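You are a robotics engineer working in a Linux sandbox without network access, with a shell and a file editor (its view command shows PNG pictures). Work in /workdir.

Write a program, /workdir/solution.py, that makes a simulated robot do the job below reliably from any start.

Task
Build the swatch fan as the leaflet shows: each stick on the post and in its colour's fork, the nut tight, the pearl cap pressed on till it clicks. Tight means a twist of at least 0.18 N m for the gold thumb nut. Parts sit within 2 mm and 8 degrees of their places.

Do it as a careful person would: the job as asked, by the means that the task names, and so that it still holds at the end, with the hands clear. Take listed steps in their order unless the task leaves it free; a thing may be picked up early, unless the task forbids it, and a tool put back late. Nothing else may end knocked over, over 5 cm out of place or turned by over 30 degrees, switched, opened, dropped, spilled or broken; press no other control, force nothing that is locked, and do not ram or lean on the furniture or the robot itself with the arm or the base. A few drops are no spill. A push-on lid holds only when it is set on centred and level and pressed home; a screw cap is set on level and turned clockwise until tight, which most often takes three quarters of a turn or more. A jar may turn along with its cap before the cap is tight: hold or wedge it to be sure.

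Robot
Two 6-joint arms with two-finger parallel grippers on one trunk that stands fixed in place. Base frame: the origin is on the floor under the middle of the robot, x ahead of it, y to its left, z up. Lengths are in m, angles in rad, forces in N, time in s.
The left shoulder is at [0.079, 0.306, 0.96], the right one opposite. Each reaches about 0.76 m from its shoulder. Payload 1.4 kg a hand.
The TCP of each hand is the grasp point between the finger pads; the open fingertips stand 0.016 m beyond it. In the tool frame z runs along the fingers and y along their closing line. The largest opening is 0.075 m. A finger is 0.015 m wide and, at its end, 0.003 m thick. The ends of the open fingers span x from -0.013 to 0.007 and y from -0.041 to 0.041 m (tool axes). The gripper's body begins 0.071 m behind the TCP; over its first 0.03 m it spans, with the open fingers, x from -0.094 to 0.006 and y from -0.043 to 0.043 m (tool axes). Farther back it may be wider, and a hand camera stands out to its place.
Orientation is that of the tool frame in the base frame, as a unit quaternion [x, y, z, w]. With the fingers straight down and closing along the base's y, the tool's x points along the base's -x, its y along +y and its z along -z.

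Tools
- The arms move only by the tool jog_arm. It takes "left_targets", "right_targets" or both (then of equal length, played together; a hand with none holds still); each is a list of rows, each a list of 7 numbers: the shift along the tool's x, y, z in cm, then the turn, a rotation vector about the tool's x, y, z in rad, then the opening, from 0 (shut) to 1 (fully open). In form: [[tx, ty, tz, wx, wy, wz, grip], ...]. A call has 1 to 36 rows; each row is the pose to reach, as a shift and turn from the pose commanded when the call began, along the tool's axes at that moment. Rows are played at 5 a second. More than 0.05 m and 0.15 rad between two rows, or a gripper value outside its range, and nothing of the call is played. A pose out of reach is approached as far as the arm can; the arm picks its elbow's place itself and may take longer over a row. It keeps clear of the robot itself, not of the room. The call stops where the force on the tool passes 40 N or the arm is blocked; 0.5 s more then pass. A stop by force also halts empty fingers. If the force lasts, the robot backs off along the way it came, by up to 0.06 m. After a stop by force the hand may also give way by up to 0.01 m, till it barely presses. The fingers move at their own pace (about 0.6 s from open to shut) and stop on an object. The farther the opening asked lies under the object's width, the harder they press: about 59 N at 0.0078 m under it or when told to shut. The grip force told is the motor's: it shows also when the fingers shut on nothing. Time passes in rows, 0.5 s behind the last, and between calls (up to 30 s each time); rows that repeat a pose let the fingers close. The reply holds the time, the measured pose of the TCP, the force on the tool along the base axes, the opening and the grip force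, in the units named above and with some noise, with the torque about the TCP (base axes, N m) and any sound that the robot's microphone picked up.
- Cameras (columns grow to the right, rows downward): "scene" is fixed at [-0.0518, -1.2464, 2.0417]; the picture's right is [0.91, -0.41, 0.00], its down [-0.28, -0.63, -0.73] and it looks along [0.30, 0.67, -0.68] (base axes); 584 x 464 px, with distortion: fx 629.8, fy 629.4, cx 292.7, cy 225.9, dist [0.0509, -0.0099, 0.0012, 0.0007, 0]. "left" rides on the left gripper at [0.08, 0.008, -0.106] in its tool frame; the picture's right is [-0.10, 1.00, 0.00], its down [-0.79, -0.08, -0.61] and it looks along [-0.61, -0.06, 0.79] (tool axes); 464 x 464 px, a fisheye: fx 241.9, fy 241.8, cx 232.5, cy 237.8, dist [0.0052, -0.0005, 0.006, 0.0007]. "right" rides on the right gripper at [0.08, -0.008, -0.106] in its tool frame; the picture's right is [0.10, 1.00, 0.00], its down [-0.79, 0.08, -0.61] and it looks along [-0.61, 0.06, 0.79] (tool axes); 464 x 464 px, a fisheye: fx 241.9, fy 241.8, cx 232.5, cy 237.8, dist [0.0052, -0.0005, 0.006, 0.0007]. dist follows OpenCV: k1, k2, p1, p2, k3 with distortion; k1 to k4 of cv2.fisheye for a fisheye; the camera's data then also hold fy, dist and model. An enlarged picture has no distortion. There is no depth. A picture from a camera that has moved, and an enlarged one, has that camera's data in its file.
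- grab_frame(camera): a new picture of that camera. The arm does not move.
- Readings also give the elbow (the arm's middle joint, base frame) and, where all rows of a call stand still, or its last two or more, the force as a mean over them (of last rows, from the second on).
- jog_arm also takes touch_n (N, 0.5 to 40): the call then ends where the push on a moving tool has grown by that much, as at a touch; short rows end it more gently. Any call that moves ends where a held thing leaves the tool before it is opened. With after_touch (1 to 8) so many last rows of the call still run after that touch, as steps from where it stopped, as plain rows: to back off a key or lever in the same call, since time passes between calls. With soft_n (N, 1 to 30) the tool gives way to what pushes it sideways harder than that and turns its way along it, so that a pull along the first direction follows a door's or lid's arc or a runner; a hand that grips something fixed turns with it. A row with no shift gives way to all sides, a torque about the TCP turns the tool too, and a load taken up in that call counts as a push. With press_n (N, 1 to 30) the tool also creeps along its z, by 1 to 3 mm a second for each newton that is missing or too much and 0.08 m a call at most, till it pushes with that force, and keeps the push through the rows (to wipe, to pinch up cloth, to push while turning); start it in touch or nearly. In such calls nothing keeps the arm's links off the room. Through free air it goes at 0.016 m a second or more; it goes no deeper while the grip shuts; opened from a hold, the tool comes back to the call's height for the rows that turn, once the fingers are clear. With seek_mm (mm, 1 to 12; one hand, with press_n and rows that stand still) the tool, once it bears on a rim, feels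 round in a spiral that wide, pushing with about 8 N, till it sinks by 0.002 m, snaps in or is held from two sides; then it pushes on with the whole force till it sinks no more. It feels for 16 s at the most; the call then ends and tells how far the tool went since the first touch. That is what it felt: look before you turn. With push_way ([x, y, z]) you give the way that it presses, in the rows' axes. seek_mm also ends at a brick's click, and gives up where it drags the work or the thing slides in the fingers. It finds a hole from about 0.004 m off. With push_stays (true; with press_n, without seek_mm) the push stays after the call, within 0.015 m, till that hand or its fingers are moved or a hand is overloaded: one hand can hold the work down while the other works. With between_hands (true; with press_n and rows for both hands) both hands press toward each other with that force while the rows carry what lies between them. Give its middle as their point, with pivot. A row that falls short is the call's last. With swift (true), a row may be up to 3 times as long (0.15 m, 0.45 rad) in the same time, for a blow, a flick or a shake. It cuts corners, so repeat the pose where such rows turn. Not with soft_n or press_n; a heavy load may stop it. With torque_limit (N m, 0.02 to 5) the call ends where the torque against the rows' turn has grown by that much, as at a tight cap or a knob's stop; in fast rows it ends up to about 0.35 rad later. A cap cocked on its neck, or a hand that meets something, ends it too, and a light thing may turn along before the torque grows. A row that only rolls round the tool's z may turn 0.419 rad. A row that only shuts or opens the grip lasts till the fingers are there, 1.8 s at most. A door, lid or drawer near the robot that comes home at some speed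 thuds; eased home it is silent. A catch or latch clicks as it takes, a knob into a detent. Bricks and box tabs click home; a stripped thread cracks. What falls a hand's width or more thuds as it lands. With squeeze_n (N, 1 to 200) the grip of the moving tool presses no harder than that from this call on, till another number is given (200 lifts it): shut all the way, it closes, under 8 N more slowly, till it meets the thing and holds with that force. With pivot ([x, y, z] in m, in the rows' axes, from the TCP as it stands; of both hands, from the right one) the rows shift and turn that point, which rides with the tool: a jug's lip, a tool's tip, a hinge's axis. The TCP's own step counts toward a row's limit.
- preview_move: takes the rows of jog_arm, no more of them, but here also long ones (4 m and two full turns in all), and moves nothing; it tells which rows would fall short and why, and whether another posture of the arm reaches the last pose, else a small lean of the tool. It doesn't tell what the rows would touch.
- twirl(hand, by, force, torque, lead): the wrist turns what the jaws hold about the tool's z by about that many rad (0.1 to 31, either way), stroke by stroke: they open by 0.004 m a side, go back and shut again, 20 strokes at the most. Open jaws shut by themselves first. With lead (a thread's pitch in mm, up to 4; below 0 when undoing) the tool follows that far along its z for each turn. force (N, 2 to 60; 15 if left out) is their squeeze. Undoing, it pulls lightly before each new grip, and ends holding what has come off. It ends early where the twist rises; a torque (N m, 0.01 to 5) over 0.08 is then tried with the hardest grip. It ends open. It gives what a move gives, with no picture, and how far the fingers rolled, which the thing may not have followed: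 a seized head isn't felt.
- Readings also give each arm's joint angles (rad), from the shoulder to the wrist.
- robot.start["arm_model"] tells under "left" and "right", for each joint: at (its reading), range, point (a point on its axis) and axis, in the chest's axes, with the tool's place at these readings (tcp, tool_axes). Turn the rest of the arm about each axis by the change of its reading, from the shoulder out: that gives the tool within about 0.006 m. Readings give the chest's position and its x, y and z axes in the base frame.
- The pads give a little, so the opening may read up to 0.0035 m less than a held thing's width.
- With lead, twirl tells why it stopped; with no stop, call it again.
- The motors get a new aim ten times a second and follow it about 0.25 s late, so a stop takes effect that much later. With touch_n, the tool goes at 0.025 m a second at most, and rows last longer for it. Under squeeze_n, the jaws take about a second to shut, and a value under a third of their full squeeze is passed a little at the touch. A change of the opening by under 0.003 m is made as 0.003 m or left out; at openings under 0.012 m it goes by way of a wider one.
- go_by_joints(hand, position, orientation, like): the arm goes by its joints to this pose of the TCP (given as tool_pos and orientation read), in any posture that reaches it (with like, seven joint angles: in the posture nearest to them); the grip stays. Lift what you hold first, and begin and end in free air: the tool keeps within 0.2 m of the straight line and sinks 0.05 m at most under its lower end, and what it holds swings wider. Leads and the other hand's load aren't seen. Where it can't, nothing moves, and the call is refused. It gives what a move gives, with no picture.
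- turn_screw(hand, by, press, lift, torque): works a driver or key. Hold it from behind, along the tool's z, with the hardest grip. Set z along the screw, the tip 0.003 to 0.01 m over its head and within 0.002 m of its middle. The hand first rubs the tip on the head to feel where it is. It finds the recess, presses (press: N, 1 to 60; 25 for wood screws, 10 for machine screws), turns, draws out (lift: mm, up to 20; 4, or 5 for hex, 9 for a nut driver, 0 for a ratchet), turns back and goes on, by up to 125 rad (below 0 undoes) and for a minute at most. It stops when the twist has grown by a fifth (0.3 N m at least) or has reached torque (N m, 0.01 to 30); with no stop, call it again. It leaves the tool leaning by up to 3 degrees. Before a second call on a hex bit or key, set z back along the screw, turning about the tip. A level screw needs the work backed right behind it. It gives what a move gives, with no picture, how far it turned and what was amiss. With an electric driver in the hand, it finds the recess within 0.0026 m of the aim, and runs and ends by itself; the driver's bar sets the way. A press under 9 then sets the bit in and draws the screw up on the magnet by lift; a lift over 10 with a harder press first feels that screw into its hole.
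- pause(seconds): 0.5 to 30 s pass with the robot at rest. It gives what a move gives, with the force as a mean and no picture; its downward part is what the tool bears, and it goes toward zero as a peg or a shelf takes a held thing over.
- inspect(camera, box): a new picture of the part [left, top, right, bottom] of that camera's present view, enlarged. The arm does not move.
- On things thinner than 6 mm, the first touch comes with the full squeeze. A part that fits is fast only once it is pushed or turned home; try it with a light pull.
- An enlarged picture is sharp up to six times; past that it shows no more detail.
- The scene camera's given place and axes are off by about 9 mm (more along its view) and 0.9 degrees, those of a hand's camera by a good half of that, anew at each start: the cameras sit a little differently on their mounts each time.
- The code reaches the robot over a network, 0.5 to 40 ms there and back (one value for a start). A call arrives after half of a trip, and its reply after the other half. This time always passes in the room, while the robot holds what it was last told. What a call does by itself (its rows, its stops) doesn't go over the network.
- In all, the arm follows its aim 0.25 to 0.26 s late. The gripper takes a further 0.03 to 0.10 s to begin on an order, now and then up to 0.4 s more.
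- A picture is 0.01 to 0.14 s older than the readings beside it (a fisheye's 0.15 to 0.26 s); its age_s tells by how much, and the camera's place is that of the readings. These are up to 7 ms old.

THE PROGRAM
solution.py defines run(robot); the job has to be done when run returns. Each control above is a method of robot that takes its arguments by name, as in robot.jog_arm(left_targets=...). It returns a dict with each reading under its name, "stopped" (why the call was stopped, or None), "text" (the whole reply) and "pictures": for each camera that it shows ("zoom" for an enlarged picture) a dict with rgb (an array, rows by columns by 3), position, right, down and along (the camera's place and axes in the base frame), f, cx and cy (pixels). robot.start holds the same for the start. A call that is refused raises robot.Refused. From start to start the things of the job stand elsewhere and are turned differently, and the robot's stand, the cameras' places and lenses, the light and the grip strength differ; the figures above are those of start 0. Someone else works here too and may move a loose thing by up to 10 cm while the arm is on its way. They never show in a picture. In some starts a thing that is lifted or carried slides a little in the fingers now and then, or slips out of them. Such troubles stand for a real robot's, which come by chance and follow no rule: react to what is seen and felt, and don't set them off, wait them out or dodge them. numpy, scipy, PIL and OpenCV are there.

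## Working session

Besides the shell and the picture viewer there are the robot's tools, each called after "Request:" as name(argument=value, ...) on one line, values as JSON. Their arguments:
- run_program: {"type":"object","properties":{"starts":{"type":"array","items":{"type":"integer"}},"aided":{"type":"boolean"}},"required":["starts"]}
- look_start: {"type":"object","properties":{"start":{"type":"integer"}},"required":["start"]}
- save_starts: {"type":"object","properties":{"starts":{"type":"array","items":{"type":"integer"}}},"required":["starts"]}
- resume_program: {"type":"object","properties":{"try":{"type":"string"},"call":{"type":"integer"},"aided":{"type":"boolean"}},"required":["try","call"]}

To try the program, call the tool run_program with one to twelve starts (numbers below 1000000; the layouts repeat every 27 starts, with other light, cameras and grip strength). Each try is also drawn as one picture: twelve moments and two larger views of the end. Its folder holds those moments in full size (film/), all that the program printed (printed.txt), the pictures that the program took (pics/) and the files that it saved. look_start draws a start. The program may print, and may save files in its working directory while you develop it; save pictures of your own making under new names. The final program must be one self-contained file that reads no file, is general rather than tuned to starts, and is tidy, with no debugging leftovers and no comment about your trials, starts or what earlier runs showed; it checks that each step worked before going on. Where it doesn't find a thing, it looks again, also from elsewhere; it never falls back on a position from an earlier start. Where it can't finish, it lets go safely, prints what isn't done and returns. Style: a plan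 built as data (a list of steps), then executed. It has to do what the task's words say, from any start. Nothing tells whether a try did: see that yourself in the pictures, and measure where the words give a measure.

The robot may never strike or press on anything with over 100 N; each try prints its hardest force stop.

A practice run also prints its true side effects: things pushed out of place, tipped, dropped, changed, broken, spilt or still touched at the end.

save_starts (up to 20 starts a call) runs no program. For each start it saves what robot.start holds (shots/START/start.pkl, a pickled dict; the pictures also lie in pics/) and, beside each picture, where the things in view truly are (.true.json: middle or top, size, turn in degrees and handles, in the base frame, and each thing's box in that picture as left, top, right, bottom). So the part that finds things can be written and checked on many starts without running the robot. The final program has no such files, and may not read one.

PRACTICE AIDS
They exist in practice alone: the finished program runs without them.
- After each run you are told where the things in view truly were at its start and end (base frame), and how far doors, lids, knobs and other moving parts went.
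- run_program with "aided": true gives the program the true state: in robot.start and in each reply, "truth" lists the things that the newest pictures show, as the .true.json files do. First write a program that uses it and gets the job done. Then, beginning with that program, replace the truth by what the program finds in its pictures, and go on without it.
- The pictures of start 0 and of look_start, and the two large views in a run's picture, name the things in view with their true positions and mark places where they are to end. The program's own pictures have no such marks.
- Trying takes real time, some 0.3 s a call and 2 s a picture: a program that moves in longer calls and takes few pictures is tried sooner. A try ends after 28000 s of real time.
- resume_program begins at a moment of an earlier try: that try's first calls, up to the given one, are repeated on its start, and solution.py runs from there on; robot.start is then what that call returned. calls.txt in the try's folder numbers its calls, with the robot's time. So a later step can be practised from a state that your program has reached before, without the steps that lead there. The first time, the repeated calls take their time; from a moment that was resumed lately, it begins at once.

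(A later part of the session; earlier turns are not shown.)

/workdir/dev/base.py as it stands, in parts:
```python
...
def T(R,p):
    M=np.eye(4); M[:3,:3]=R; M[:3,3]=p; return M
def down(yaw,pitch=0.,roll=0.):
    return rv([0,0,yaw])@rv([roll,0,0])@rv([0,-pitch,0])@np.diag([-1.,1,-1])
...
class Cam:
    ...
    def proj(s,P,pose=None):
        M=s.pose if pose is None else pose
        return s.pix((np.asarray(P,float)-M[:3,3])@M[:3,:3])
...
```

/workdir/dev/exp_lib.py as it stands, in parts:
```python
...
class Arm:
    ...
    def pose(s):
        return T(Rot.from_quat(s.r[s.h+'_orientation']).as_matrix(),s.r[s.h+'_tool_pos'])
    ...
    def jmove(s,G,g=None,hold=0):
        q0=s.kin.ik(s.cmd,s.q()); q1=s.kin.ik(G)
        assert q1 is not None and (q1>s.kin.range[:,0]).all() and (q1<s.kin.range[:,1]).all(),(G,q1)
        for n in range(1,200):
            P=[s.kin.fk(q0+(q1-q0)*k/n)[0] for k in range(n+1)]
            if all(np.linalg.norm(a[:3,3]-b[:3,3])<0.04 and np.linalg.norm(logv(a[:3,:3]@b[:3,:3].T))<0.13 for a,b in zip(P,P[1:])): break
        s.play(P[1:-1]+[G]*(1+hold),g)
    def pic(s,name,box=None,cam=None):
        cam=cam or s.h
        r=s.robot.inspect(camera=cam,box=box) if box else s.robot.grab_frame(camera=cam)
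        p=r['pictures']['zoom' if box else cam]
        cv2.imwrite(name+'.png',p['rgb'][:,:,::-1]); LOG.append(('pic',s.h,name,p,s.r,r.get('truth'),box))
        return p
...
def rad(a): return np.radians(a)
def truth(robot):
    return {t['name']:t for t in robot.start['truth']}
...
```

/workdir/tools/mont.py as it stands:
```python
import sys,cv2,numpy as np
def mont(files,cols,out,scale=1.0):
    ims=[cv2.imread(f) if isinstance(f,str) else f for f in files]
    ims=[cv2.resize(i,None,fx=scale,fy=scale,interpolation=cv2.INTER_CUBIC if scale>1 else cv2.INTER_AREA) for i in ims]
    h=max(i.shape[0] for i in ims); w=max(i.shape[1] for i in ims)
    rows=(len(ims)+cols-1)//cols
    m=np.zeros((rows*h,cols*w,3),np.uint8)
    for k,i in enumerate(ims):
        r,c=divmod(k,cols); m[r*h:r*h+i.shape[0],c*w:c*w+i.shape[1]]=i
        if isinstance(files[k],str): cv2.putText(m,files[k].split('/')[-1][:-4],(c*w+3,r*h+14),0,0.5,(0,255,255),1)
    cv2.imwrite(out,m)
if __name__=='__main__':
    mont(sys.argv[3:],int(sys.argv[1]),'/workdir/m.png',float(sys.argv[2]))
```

Request:
run_program(starts=[6,33,25,52], aided=true)

```text
start 6: the program crashed; ended at 94 s after 95 calls; force stops 0; side effects: none; picture: runs/009_start6/film.png
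truly, at the start (base frame, m): swatch fan stand middle [0.412, -0.019, 0.778], turned -104.0 degrees; red swatch stick middle [0.442, 0.196, 0.762], turned -91.0 degrees; orange swatch stick middle [0.469, -0.268, 0.762], turned -92.0 degrees; yellow swatch stick middle [0.443, 0.276, 0.762], turned -91.0 degrees; green swatch stick middle [0.47, -0.228, 0.762], turned -92.0 degrees; teal swatch stick middle [0.442, 0.156, 0.762], turned -91.0 degrees; blue swatch stick middle [0.466, -0.347, 0.762], turned -92.0 degrees; purple swatch stick middle [0.444, 0.316, 0.762], turned -91.0 degrees; pink swatch stick middle [0.467, -0.307, 0.762], turned -92.0 degrees; white swatch stick middle [0.471, -0.188, 0.762], turned -92.0 degrees; black swatch stick middle [0.443, 0.236, 0.762], turned -91.0 degrees; hub cover middle [0.376, -0.204, 0.752], turned -92.0 degrees; gold thumb nut middle [0.374, -0.264, 0.754], turned -92.0 degrees; pearl cap middle [0.372, -0.324, 0.757], turned -92.0 degrees; stick board middle [0.451, 0.236, 0.75], turned -91.0 degrees; black powder jar middle [0.546, -0.54, 0.761], turned -90.0 degrees
truly, at the end (base frame, m): swatch fan stand middle [0.412, -0.019, 0.778], turned -104.0 degrees; red swatch stick middle [0.442, 0.196, 0.762], turned -91.0 degrees; orange swatch stick middle [0.469, -0.268, 0.762], turned -92.0 degrees; yellow swatch stick middle [0.443, 0.276, 0.762], turned -91.0 degrees; green swatch stick middle [0.47, -0.228, 0.762], turned -92.0 degrees; teal swatch stick middle [0.442, 0.156, 0.762], turned -91.0 degrees; blue swatch stick middle [0.466, -0.347, 0.762], turned -92.0 degrees; purple swatch stick middle [0.444, 0.316, 0.762], turned -91.0 degrees; pink swatch stick middle [0.467, -0.307, 0.762], turned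 -92.0 degrees; white swatch stick middle [0.471, -0.188, 0.762], turned -92.0 degrees; black swatch stick middle [0.443, 0.236, 0.762], turned -91.0 degrees; hub cover middle [0.376, -0.204, 0.752], turned -92.0 degrees; gold thumb nut middle [0.374, -0.264, 0.754], turned -92.0 degrees; pearl cap middle [0.372, -0.324, 0.757], turned -92.0 degrees; nut and stick board middle [0.452, -0.267, 0.75], turned -92.0 degrees; swatch fan leaflet middle [0.69, 0.001, 0.873], turned -88.0 degrees
Traceback (most recent call last):
  File "solution.py", line 127, in run
    try: exp(robot)
         ~~~^^^^^^^
  File "solution.py", line 163, in exp
    A.jmove(G,hold=2); A.pic(f'{h}f00')
    ~~~~~~~^^^^^^^^^^
  File "solution.py", line 109, in jmove
    assert q1 is not None and (q1>s.kin.range[:,0]).all() and (q1<s.kin.range[:,1]).all(),(G,q1)
           ^^^^^^^^^^^^^^^^^^^^^^^^^^^^^^^^^^^^^^^^^^^^^^^^^^^^^^^^^^^^^^^^^^^^^^^^^^^^^^
AssertionError: (array([[-0.9609,  0.2191,  0.1694,  0.4608],
       [ 0.2158,  0.9757, -0.038 , -0.03  ],
       [-0.1736,  0.    , -0.9848,  0.875 ],
       [ 0.    ,  0.    ,  0.    ,  1.    ]]), None)

start 33: the program crashed; ended at 92 s after 95 calls; force stops 0; side effects: none; picture: runs/009_start33/film.png
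truly, at the start (base frame, m): swatch fan stand middle [0.412, -0.019, 0.778], turned -104.0 degrees; red swatch stick middle [0.442, 0.196, 0.762], turned -91.0 degrees; orange swatch stick middle [0.469, -0.267, 0.762], turned -92.0 degrees; yellow swatch stick middle [0.443, 0.276, 0.762], turned -91.0 degrees; green swatch stick middle [0.47, -0.227, 0.762], turned -92.0 degrees; teal swatch stick middle [0.442, 0.156, 0.762], turned -91.0 degrees; blue swatch stick middle [0.466, -0.347, 0.762], turned -92.0 degrees; purple swatch stick middle [0.444, 0.316, 0.762], turned -91.0 degrees; pink swatch stick middle [0.468, -0.307, 0.762], turned -92.0 degrees; white swatch stick middle [0.471, -0.187, 0.762], turned -92.0 degrees; black swatch stick middle [0.443, 0.236, 0.762], turned -91.0 degrees; hub cover middle [0.376, -0.204, 0.752], turned -92.0 degrees; gold thumb nut middle [0.374, -0.264, 0.754], turned -92.0 degrees; pearl cap middle [0.372, -0.324, 0.757], turned -92.0 degrees; nut and stick board middle [0.452, -0.267, 0.75], turned -92.0 degrees; stick board middle [0.451, 0.236, 0.75], turned -91.0 degrees
truly, at the end (base frame, m): swatch fan stand middle [0.412, -0.019, 0.778], turned -104.0 degrees; red swatch stick middle [0.442, 0.196, 0.762], turned -91.0 degrees; orange swatch stick middle [0.469, -0.267, 0.762], turned -92.0 degrees; yellow swatch stick middle [0.443, 0.276, 0.762], turned -91.0 degrees; green swatch stick middle [0.47, -0.227, 0.762], turned -92.0 degrees; teal swatch stick middle [0.442, 0.156, 0.762], turned -91.0 degrees; blue swatch stick middle [0.466, -0.347, 0.762], turned -92.0 degrees; purple swatch stick middle [0.444, 0.316, 0.762], turned -91.0 degrees; pink swatch stick middle [0.468, -0.307, 0.762],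 turned -92.0 degrees; white swatch stick middle [0.471, -0.187, 0.762], turned -92.0 degrees; black swatch stick middle [0.443, 0.236, 0.762], turned -91.0 degrees; hub cover middle [0.376, -0.204, 0.752], turned -92.0 degrees; gold thumb nut middle [0.374, -0.264, 0.754], turned -92.0 degrees; pearl cap middle [0.372, -0.324, 0.757], turned -92.0 degrees; nut and stick board middle [0.452, -0.267, 0.75], turned -92.0 degrees; swatch fan leaflet middle [0.69, 0.001, 0.873], turned -88.0 degrees
Traceback (most recent call last):
  File "solution.py", line 127, in run
    try: exp(robot)
         ~~~^^^^^^^
  File "solution.py", line 163, in exp
    A.jmove(G,hold=2); A.pic(f'{h}f00')
    ~~~~~~~^^^^^^^^^^
  File "solution.py", line 109, in jmove
    assert q1 is not None and (q1>s.kin.range[:,0]).all() and (q1<s.kin.range[:,1]).all(),(G,q1)
           ^^^^^^^^^^^^^^^^^^^^^^^^^^^^^^^^^^^^^^^^^^^^^^^^^^^^^^^^^^^^^^^^^^^^^^^^^^^^^^
AssertionError: (array([[-0.9609,  0.2191,  0.1694,  0.4608],
       [ 0.2158,  0.9757, -0.038 , -0.03  ],
       [-0.1736,  0.    , -0.9848,  0.875 ],
       [ 0.    ,  0.    ,  0.    ,  1.    ]]), None)

start 25: the program crashed; ended at 31 s after 28 calls; force stops 0; side effects: none; picture: runs/009_start25/film.png
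truly, at the start (base frame, m): swatch fan stand middle [0.418, 0.028, 0.778], turned -55.0 degrees; red swatch stick middle [0.393, 0.253, 0.762], turned -94.0 degrees; orange swatch stick middle [0.478, -0.245, 0.762], turned -90.0 degrees; yellow swatch stick middle [0.399, 0.333, 0.762], turned -94.0 degrees; green swatch stick middle [0.478, -0.205, 0.762], turned -90.0 degrees; teal swatch stick middle [0.391, 0.213, 0.762], turned -94.0 degrees; blue swatch stick middle [0.478, -0.325, 0.762], turned -90.0 degrees; purple swatch stick middle [0.401, 0.373, 0.762], turned -94.0 degrees; pink swatch stick middle [0.478, -0.285, 0.762], turned -90.0 degrees; white swatch stick middle [0.478, -0.165, 0.762], turned -90.0 degrees; black swatch stick middle [0.396, 0.293, 0.762], turned -94.0 degrees; hub cover middle [0.37, -0.241, 0.752], turned 24.0 degrees; gold thumb nut middle [0.366, -0.329, 0.754], turned 125.0 degrees; pearl cap middle [0.347, -0.187, 0.749], turned -110.0 degrees; nut and stick board middle [0.461, -0.245, 0.75], turned -90.0 degrees; stick board middle [0.404, 0.292, 0.75], turned -94.0 degrees
truly, at the end (base frame, m): swatch fan stand middle [0.418, 0.028, 0.778], turned -55.0 degrees; red swatch stick middle [0.393, 0.253, 0.762], turned -94.0 degrees; orange swatch stick middle [0.478, -0.245, 0.762], turned -90.0 degrees; yellow swatch stick middle [0.399, 0.333, 0.762], turned -94.0 degrees; green swatch stick middle [0.478, -0.205, 0.762], turned -90.0 degrees; teal swatch stick middle [0.391, 0.213, 0.762], turned -94.0 degrees; blue swatch stick middle [0.478, -0.325, 0.762], turned -90.0 degrees; purple swatch stick middle [0.401, 0.373, 0.762], turned -94.0 degrees; pink swatch stick middle [0.478, -0.285, 0.762], turned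 -90.0 degrees; white swatch stick middle [0.478, -0.165, 0.762], turned -90.0 degrees; black swatch stick middle [0.396, 0.293, 0.762], turned -94.0 degrees; hub cover middle [0.37, -0.241, 0.752], turned 24.0 degrees; gold thumb nut middle [0.366, -0.329, 0.754], turned 125.0 degrees; pearl cap middle [0.347, -0.187, 0.749], turned -110.0 degrees; stick board middle [0.404, 0.292, 0.75], turned -94.0 degrees; nut and stick board middle [0.461, -0.245, 0.75], turned -90.0 degrees
Traceback (most recent call last):
  File "solution.py", line 127, in run
    try: exp(robot)
         ~~~^^^^^^^
  File "solution.py", line 163, in exp
    A.jmove(G,hold=2); A.pic(f'{h}f00')
    ~~~~~~~^^^^^^^^^^
  File "solution.py", line 109, in jmove
    assert q1 is not None and (q1>s.kin.range[:,0]).all() and (q1<s.kin.range[:,1]).all(),(G,q1)
           ^^^^^^^^^^^^^^^^^^^^^^^^^^^^^^^^^^^^^^^^^^^^^^^^^^^^^^^^^^^^^^^^^^^^^^^^^^^^^^
AssertionError: (array([[-0.9605, -0.2207,  0.1694,  0.4668],
       [-0.2173,  0.9753,  0.0383,  0.039 ],
       [-0.1736,  0.    , -0.9848,  0.875 ],
       [ 0.    ,  0.    ,  0.    ,  1.    ]]), None)

start 52: the program crashed; ended at 31 s after 28 calls; force stops 0; side effects: none; picture: runs/009_start52/film.png
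truly, at the start (base frame, m): swatch fan stand middle [0.418, 0.028, 0.778], turned -55.0 degrees; red swatch stick middle [0.393, 0.253, 0.762], turned -94.0 degrees; orange swatch stick middle [0.478, -0.245, 0.762], turned -90.0 degrees; yellow swatch stick middle [0.399, 0.333, 0.762], turned -94.0 degrees; green swatch stick middle [0.478, -0.205, 0.762], turned -90.0 degrees; teal swatch stick middle [0.391, 0.213, 0.762], turned -94.0 degrees; blue swatch stick middle [0.478, -0.325, 0.762], turned -90.0 degrees; purple swatch stick middle [0.401, 0.373, 0.762], turned -94.0 degrees; pink swatch stick middle [0.478, -0.285, 0.762], turned -90.0 degrees; white swatch stick middle [0.478, -0.165, 0.762], turned -90.0 degrees; black swatch stick middle [0.396, 0.293, 0.762], turned -94.0 degrees; hub cover middle [0.37, -0.241, 0.752], turned 24.0 degrees; gold thumb nut middle [0.366, -0.329, 0.754], turned 125.0 degrees; pearl cap middle [0.347, -0.187, 0.749], turned -110.0 degrees; nut and stick board middle [0.461, -0.245, 0.75], turned -90.0 degrees; stick board middle [0.404, 0.292, 0.75], turned -94.0 degrees
truly, at the end (base frame, m): swatch fan stand middle [0.418, 0.028, 0.778], turned -55.0 degrees; red swatch stick middle [0.393, 0.253, 0.762], turned -94.0 degrees; orange swatch stick middle [0.478, -0.245, 0.762], turned -90.0 degrees; yellow swatch stick middle [0.399, 0.333, 0.762], turned -94.0 degrees; green swatch stick middle [0.478, -0.205, 0.762], turned -90.0 degrees; teal swatch stick middle [0.391, 0.213, 0.762], turned -94.0 degrees; blue swatch stick middle [0.478, -0.325, 0.762], turned -90.0 degrees; purple swatch stick middle [0.401, 0.373, 0.762], turned -94.0 degrees; pink swatch stick middle [0.478, -0.285, 0.762], turned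 -90.0 degrees; white swatch stick middle [0.478, -0.165, 0.762], turned -90.0 degrees; black swatch stick middle [0.396, 0.293, 0.762], turned -94.0 degrees; hub cover middle [0.37, -0.241, 0.752], turned 24.0 degrees; gold thumb nut middle [0.366, -0.329, 0.754], turned 125.0 degrees; pearl cap middle [0.347, -0.187, 0.749], turned -110.0 degrees; stick board middle [0.404, 0.292, 0.75], turned -94.0 degrees; nut and stick board middle [0.461, -0.245, 0.75], turned -90.0 degrees
Traceback (most recent call last):
  File "solution.py", line 127, in run
    try: exp(robot)
         ~~~^^^^^^^
  File "solution.py", line 163, in exp
    A.jmove(G,hold=2); A.pic(f'{h}f00')
    ~~~~~~~^^^^^^^^^^
  File "solution.py", line 109, in jmove
    assert q1 is not None and (q1>s.kin.range[:,0]).all() and (q1<s.kin.range[:,1]).all(),(G,q1)
           ^^^^^^^^^^^^^^^^^^^^^^^^^^^^^^^^^^^^^^^^^^^^^^^^^^^^^^^^^^^^^^^^^^^^^^^^^^^^^^
AssertionError: (array([[-0.9605, -0.2207,  0.1694,  0.4668],
       [-0.2173,  0.9753,  0.0383,  0.039 ],
       [-0.1736,  0.    , -0.9848,  0.875 ],
       [ 0.    ,  0.    ,  0.    ,  1.    ]]), None)
```

```bash
cd /workdir; cat > dev/e5.py <<'EOF'
def exp(robot):
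    R=Arm(robot,'right'); L=Arm(robot,'left')
    sc=Cam(robot.start['pictures']['scene'])
    p=np.array([0.33,-0.33,0.9]); v=p-sc.pose[:3,3]; a=np.arctan2(v[1],v[0])
    for k,(da,g) in enumerate(((-90,0.0),(0,0.3),(-90,1.0))):
        R.jmove(T(down(a+rad(da)),p),g=g,hold=3)
        uv=sc.proj(p+[0,0,0.035]); R.pic(f'g{k}',[int(uv[0]-100),int(uv[1]-80),int(uv[0]+100),int(uv[1]+80)],cam='scene')
        uv=sc.proj(p+[0,0,0.0]); R.pic(f'h{k}',[int(uv[0]-55),int(uv[1]-44),int(uv[0]+55),int(uv[1]+44)],cam='scene')
        R.pic(f'i{k}',[150,150,310,310])
    R.jmove(T(down(0),[0.3,-0.45,0.97]))
    tr=truth(robot)
    for n,t in tr.items():
        if n in('swatch fan stand','blue swatch stick','gold thumb nut','pearl cap'):
            uv=sc.proj(t['centre']); R.pic('s_'+n[:4],[int(uv[0]-50),int(uv[1]-40),int(uv[0]+50),int(uv[1]+40)],cam='scene')
EOF
cat dev/base.py dev/exp_lib.py dev/e5.py > solution.py
```

```text
(no output)
```

Request:
run_program(starts=[19], aided=true)

```text
start 19: the program ran to its end; ended at 12 s after 17 calls; force stops 0; side effects: none; picture: runs/010_start19/film.png
truly, at the start (base frame, m): swatch fan stand middle [0.506, 0.077, 0.778], turned 71.0 degrees; red swatch stick middle [0.492, 0.321, 0.762], turned -95.0 degrees; orange swatch stick middle [0.506, -0.24, 0.762], turned -91.0 degrees; yellow swatch stick middle [0.499, 0.401, 0.762], turned -95.0 degrees; green swatch stick middle [0.506, -0.2, 0.762], turned -91.0 degrees; teal swatch stick middle [0.489, 0.281, 0.762], turned -95.0 degrees; blue swatch stick middle [0.504, -0.32, 0.762], turned -91.0 degrees; purple swatch stick middle [0.502, 0.441, 0.762], turned -95.0 degrees; pink swatch stick middle [0.505, -0.28, 0.762], turned -91.0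 degrees; white swatch stick middle [0.507, -0.16, 0.762], turned -91.0 degrees; black swatch stick middle [0.496, 0.361, 0.762], turned -95.0 degrees; hub cover middle [0.495, -0.168, 0.752], turned -9.0 degrees; gold thumb nut middle [0.41, -0.238, 0.754], turned -91.0 degrees; pearl cap middle [0.462, -0.093, 0.749], turned -176.0 degrees; nut and stick board middle [0.488, -0.24, 0.75], turned -91.0 degrees; stick board middle [0.503, 0.36, 0.75], turned -95.0 degrees
truly, at the end (base frame, m): swatch fan stand middle [0.506, 0.077, 0.778], turned 71.0 degrees; red swatch stick middle [0.492, 0.321, 0.762], turned -95.0 degrees; orange swatch stick middle [0.506, -0.24, 0.762], turned -91.0 degrees; yellow swatch stick middle [0.499, 0.401, 0.762], turned -95.0 degrees; green swatch stick middle [0.506, -0.2, 0.762], turned -91.0 degrees; teal swatch stick middle [0.489, 0.281, 0.762], turned -95.0 degrees; blue swatch stick middle [0.504, -0.32, 0.762], turned -91.0 degrees; purple swatch stick middle [0.502, 0.441, 0.762], turned -95.0 degrees; pink swatch stick middle [0.505, -0.28, 0.762], turned -91.0 degrees; white swatch stick middle [0.507, -0.16, 0.762], turned -91.0 degrees; black swatch stick middle [0.496, 0.361, 0.762], turned -95.0 degrees; hub cover middle [0.495, -0.168, 0.752], turned -9.0 degrees; gold thumb nut middle [0.41, -0.238, 0.754], turned -91.0 degrees; pearl cap middle [0.462, -0.093, 0.749], turned -176.0 degrees; nut and stick board middle [0.488, -0.24, 0.75], turned -91.0 degrees; black powder jar middle [0.596, -0.44, 0.761], turned -90.0 degrees
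```

```bash
cd /workdir; python3 tools/mont.py 4 0.9 runs/010_start19/{g0,h0,h1,g2,i0,i1,s_blue,s_gold,s_pear,s_swat}.png
```

```text
(no output)
```

View /workdir/m.png

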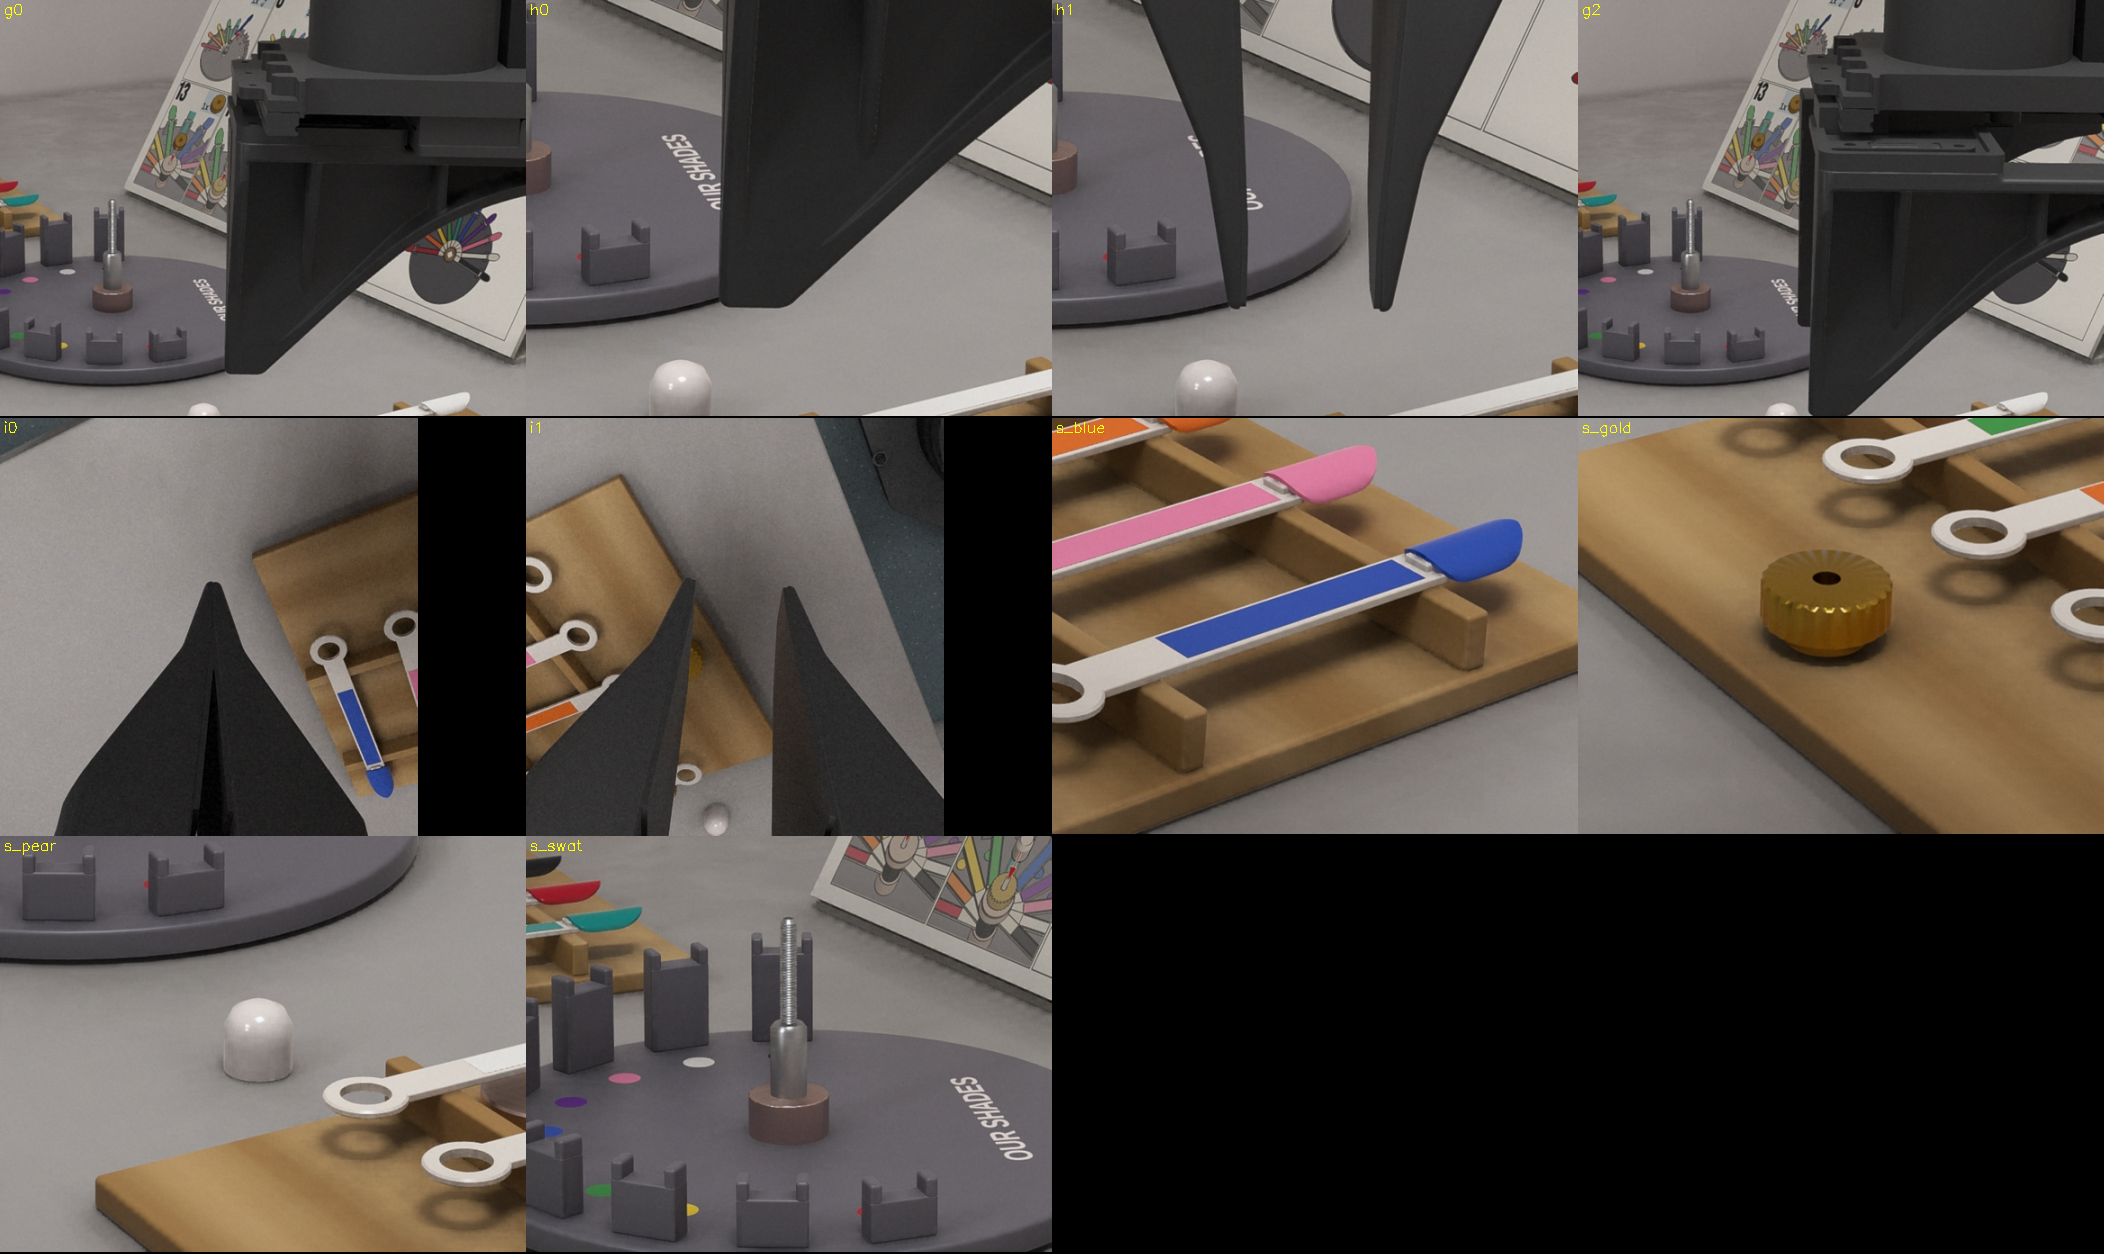

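```bash
cd /workdir && ls -la . dev tools runs && cat dev/kin.py dev/cam.py dev/exp_lib.py
```

```text
.:
total 6228
drwxr-xr-x  8 agent agent    4096 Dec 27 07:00 .
drwxr-xr-x 22 root  root     4096 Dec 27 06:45 ..
drwxr-xr-x  2 agent agent    4096 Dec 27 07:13 dev
-rw-r--r--  1 agent agent 2580413 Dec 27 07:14 m.png
-rw-r--r--  1 agent agent 3749443 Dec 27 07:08 m1.png
drwxr-xr-x  2 agent agent    4096 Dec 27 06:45 pics
drwxr-xr-x 16 agent agent    4096 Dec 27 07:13 runs
drwxr-xr-x 32 agent agent    4096 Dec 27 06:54 shots
-rw-r--r--  1 agent agent    8221 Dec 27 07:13 solution.py
drwxr-xr-x  3 agent agent    4096 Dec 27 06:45 start0
drwxr-xr-x  2 agent agent    4096 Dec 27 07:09 tools

dev:
total 40
drwxr-xr-x 2 agent agent 4096 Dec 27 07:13 .
drwxr-xr-x 8 agent agent 4096 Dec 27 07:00 ..
-rw-r--r-- 1 agent agent 3687 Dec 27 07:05 base.py
-rw-r--r-- 1 agent agent 2155 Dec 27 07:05 cam.py
-rw-r--r-- 1 agent agent 1315 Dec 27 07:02 e2.py
-rw-r--r-- 1 agent agent 1463 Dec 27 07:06 e3.py
-rw-r--r-- 1 agent agent 1276 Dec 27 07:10 e4.py
-rw-r--r-- 1 agent agent  875 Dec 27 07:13 e5.py
-rw-r--r-- 1 agent agent 3659 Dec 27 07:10 exp_lib.py
-rw-r--r-- 1 agent agent 1532 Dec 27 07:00 kin.py

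runs:
total 64
drwxr-xr-x 16 agent agent 4096 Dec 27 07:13 .
drwxr-xr-x  8 agent agent 4096 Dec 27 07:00 ..
drwxr-xr-x  4 agent agent 4096 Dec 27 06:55 003_start1
drwxr-xr-x  3 agent agent 4096 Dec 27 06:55 004_start8
drwxr-xr-x  4 agent agent 4096 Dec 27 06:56 005_start1
drwxr-xr-x  4 agent agent 4096 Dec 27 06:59 006_start1
drwxr-xr-x  4 agent agent 4096 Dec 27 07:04 007_start1
drwxr-xr-x  4 agent agent 4096 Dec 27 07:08 008_start10
drwxr-xr-x  4 agent agent 4096 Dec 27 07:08 008_start19
drwxr-xr-x  4 agent agent 4096 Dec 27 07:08 008_start3
drwxr-xr-x  4 agent agent 4096 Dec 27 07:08 008_start5
drwxr-xr-x  4 agent agent 4096 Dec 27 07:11 009_start25
drwxr-xr-x  4 agent agent 4096 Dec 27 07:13 009_start33
drwxr-xr-x  4 agent agent 4096 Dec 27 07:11 009_start52
drwxr-xr-x  4 agent agent 4096 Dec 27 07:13 009_start6
drwxr-xr-x  4 agent agent 4096 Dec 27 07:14 010_start19

tools:
total 16
drwxr-xr-x 2 agent agent 4096 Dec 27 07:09 .
drwxr-xr-x 8 agent agent 4096 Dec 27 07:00 ..
-rw-r--r-- 1 agent agent  736 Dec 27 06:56 mont.py
-rw-r--r-- 1 agent agent 1582 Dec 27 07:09 plane.py
import numpy as np
from scipy.spatial.transform import Rotation as Rot
def rv(v): 
    import cv2
    return cv2.Rodrigues(np.asarray(v,float))[0]
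def T(R,p):
    M=np.eye(4); M[:3,:3]=R; M[:3,3]=p; return M
def down(yaw,pitch=0.,roll=0.):
    return rv([0,0,yaw])@rv([roll,0,0])@rv([0,-pitch,0])@np.diag([-1.,1,-1])
class Kin:
    def __init__(s,start,hand):
        m=start['arm_model'][hand]; k=[0,1,3,4,5,6]; s.k=k
        s.at=np.array(m['at'])[k]; s.range=np.array(m['range'])[k]
        c=np.array(start['chest position']); A=np.array(start['chest axes']).T
        s.pt=np.array(m['point'])[k]@A.T+c; s.ax=np.array(m['axis'])[k]@A.T
        s.ax/=np.linalg.norm(s.ax,axis=1)[:,None]
        u,_,v=np.linalg.svd(A@np.array(m['tool_axes']).T)
        s.T0=T(u@v,A@np.array(m['tcp'])+c)
    def fk(s,q):
        M=np.eye(4); ax=[];pt=[]
        for i in range(6):
            ax.append(M[:3,:3]@s.ax[i]); pt.append(M[:3,:3]@s.pt[i]+M[:3,3])
            R=rv(s.ax[i]*(q[i]-s.at[i])); M=M@T(R,s.pt[i]-R@s.pt[i])
        M=M@s.T0; ax=np.array(ax); pt=np.array(pt)
        return M,np.vstack([np.cross(ax,M[:3,3]-pt).T,ax.T])
    def ik(s,G,q=None):
        q=s.at.copy() if q is None else np.array(q)
        for it in range(60):
            M,J=s.fk(q)
            e=np.r_[G[:3,3]-M[:3,3],Rot.from_matrix(G[:3,:3]@M[:3,:3].T).as_rotvec()]
            if np.abs(e).max()<1e-5: return q
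            d=J.T@np.linalg.solve(J@J.T+1e-4*np.eye(6),e)
            q=q+d*min(1,0.4/np.abs(d).max()); q[2]=max(q[2],0.26)
        return None
import cv2, json
class Cam:
    def __init__(s,p):
        s.rgb=p['rgb']; s.f=np.array([p['f'],p.get('fy',p['f'])]); s.c=np.array([p['cx'],p['cy']])
        s.model=p.get('model'); s.dist=np.array(p.get('dist',[0,0,0,0,0]),float)
        u,_,v=np.linalg.svd(np.array([p['right'],p['down'],p['along']]).T)
        s.pose=T(u@v,p['position'])
    def pix(s,P):
        P=np.asarray(P,float); d=s.dist
        if s.model=='fisheye':
            r=np.hypot(P[...,0],P[...,1])+1e-12; t=np.arctan2(r,P[...,2]); t2=t*t
            k=t*(1+t2*(d[0]+t2*(d[1]+t2*(d[2]+t2*d[3]))))/r
            xy=P[...,:2]*k[...,None]
        else:
            xy=P[...,:2]/np.maximum(P[...,2:],1e-6)
            if s.model=='radial':
                x,y=xy[...,0],xy[...,1]; r2=np.minimum(x*x+y*y,2); k=1+r2*(d[0]+r2*(d[1]+r2*d[4]))
                xy=np.stack([x*k+2*d[2]*x*y+d[3]*(r2+2*x*x),y*k+d[2]*(r2+2*y*y)+2*d[3]*x*y],-1)
        return xy*s.f+s.c
    def proj(s,P,pose=None):
        M=s.pose if pose is None else pose
        return s.pix((np.asarray(P,float)-M[:3,3])@M[:3,:3])
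    def ray(s,uv):
        m=(np.asarray(uv,float)-s.c)/s.f
        if s.model=='fisheye':
            rd=np.hypot(m[...,0],m[...,1])+1e-12; t=rd.copy(); d=s.dist
            for _ in range(8):
                t2=t*t; t=rd/(1+t2*(d[0]+t2*(d[1]+t2*(d[2]+t2*d[3]))))
            return np.concatenate([m*(np.sin(t)/rd)[...,None],np.cos(t)[...,None]],-1)
        v=np.concatenate([m,np.ones_like(m[...,:1])],-1)
        if s.model=='radial':
            for _ in range(6): v[...,:2]+=m-(s.pix(v)-s.c)/s.f
        return v/np.linalg.norm(v,axis=-1,keepdims=True)
    def hit(s,uv,z,pose=None):
        M=s.pose if pose is None else pose
        d=s.ray(uv)@M[:3,:3].T
        return M[:3,3]+d*((z-M[2,3])/d[...,2])[...,None]
    def top(s,x0,x1,y0,y1,z,res,pose=None):
        X,Y=np.meshgrid(np.arange(x0,x1,res),np.arange(y1,y0,-res))
        uv=s.proj(np.stack([X,Y,np.full_like(X,z)],-1),pose).astype(np.float32)
        return cv2.remap(s.rgb,uv[...,0],uv[...,1],cv2.INTER_CUBIC)
def loadpic(f):
    p=json.load(open(f[:-4]+'.json')); p['rgb']=cv2.imread(f)[:,:,::-1].copy(); return Cam(p)
import cv2,time,pickle
np.set_printoptions(precision=4,suppress=True,linewidth=200)
LOG=[]
OUT=open('out.txt','w')
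def print(*a):
    OUT.write(' '.join(str(x) for x in a)+'\n'); OUT.flush()

def logv(R): return Rot.from_matrix(R).as_rotvec()
class Arm:
    def __init__(s,robot,h):
        s.robot=robot; s.h=h; s.kin=Kin(robot.start,h); s.r=robot.start; s.cmd=s.pose(); s.g=1.0
    def pose(s):
        return T(Rot.from_quat(s.r[s.h+'_orientation']).as_matrix(),s.r[s.h+'_tool_pos'])
    def q(s): return np.array(s.r[s.h+'_joint angles'])[s.kin.k]
    def play(s,poses,g=None,**kw):
        if g is not None: s.g=g
        for a in range(0,len(poses),36):
            ci=np.linalg.inv(s.cmd); rows=[]
            for P in poses[a:a+36]:
                D=ci@P; rows.append([float(v) for v in np.r_[D[:3,3]*100,logv(D[:3,:3]),s.g]])
            s.r=s.robot.jog_arm(**{s.h+'_targets':rows},**kw); s.cmd=P
            M=s.pose()
            print(s.h,'t',s.r['time'],'p',M[:3,3],'err',np.round((M[:3,3]-P[:3,3])*1000,1),np.round(np.degrees(logv(M[:3,:3]@P[:3,:3].T)),2),'F',s.r[s.h+'_ft_force'],'w',s.r[s.h+'_gripper_width'],s.r[s.h+'_finger_force'],s.r['stopped'] or '', [l for l in s.r['text'].split('\n') if not l.startswith(('left_','right_','chest','time:')) and 'joints allow' not in l] or '')
            LOG.append(('jog',s.h,P,s.r))
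            if s.r['stopped']: s.cmd=M; break
    def move(s,G,g=None,step=0.03,hold=0,astep=0.12,**kw):
        d=G[:3,3]-s.cmd[:3,3]; w=logv(G[:3,:3]@s.cmd[:3,:3].T)
        n=max(1,int(np.ceil(max(np.linalg.norm(d)/step,np.linalg.norm(w)/astep))))
        s.play([T(rv(w*k/n)@s.cmd[:3,:3],s.cmd[:3,3]+d*k/n) for k in range(1,n+1)]+[G]*hold,g,**kw)
    def jmove(s,G,g=None,hold=0):
        q0=s.kin.ik(s.cmd,s.q()); q1=s.kin.ik(G)
        assert q1 is not None and (q1>s.kin.range[:,0]).all() and (q1<s.kin.range[:,1]).all(),(G,q1)
        for n in range(1,200):
            P=[s.kin.fk(q0+(q1-q0)*k/n)[0] for k in range(n+1)]
            if all(np.linalg.norm(a[:3,3]-b[:3,3])<0.04 and np.linalg.norm(logv(a[:3,:3]@b[:3,:3].T))<0.13 for a,b in zip(P,P[1:])): break
        s.play(P[1:-1]+[G]*(1+hold),g)
    def pic(s,name,box=None,cam=None):
        cam=cam or s.h
        r=s.robot.inspect(camera=cam,box=box) if box else s.robot.grab_frame(camera=cam)
        p=r['pictures']['zoom' if box else cam]
        cv2.imwrite(name+'.png',p['rgb'][:,:,::-1]); LOG.append(('pic',s.h,name,p,s.r,r.get('truth'),box))
        return p
    def pause(s,t):
        s.r=s.robot.pause(seconds=t); M=s.pose(); LOG.append(('pause',s.h,s.cmd,s.r))
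        print('  pause',np.round((M[:3,3]-s.cmd[:3,3])*1000,1),s.r[s.h+'_ft_force'])
def rad(a): return np.radians(a)
def truth(robot):
    return {t['name']:t for t in robot.start['truth']}
def run(robot):
    try: exp(robot)
    finally: pickle.dump(LOG,open('log.pkl','wb'))
def reachable(A,G,m=0.06):
    q=A.kin.ik(G)
    return q is not None and (q>A.kin.range[:,0]+m).all() and (q<A.kin.range[:,1]-m).all() and q[2]>0.55
def pick_pose(A,p,yaw,p0=0):
    for pit in range(p0,46,5):
        G=T(down(yaw,rad(pit)),p)
        if reachable(A,G): return G
def campose(A):
    p=A.robot.start['pictures'][A.h]; r=A.robot.start
    c=Cam(p); M0=T(Rot.from_quat(r[A.h+'_orientation']).as_matrix(),r[A.h+'_tool_pos'])
    return c, A.pose()@np.linalg.inv(M0)@c.pose
def zoom(A,name,P,half):
    c,M=campose(A); uv=c.proj(P,M); uv=np.clip(uv,half,463-half)
    return A.pic(name,[int(uv[0]-half),int(uv[1]-half),int(uv[0]+half),int(uv[1]+half)])
def radial(A,p): return np.arctan2(p[1]-(0.3 if A.h=='left' else -0.3),p[0]-0.06)
def uvec(a): return np.array([np.cos(a),np.sin(a),0])
```

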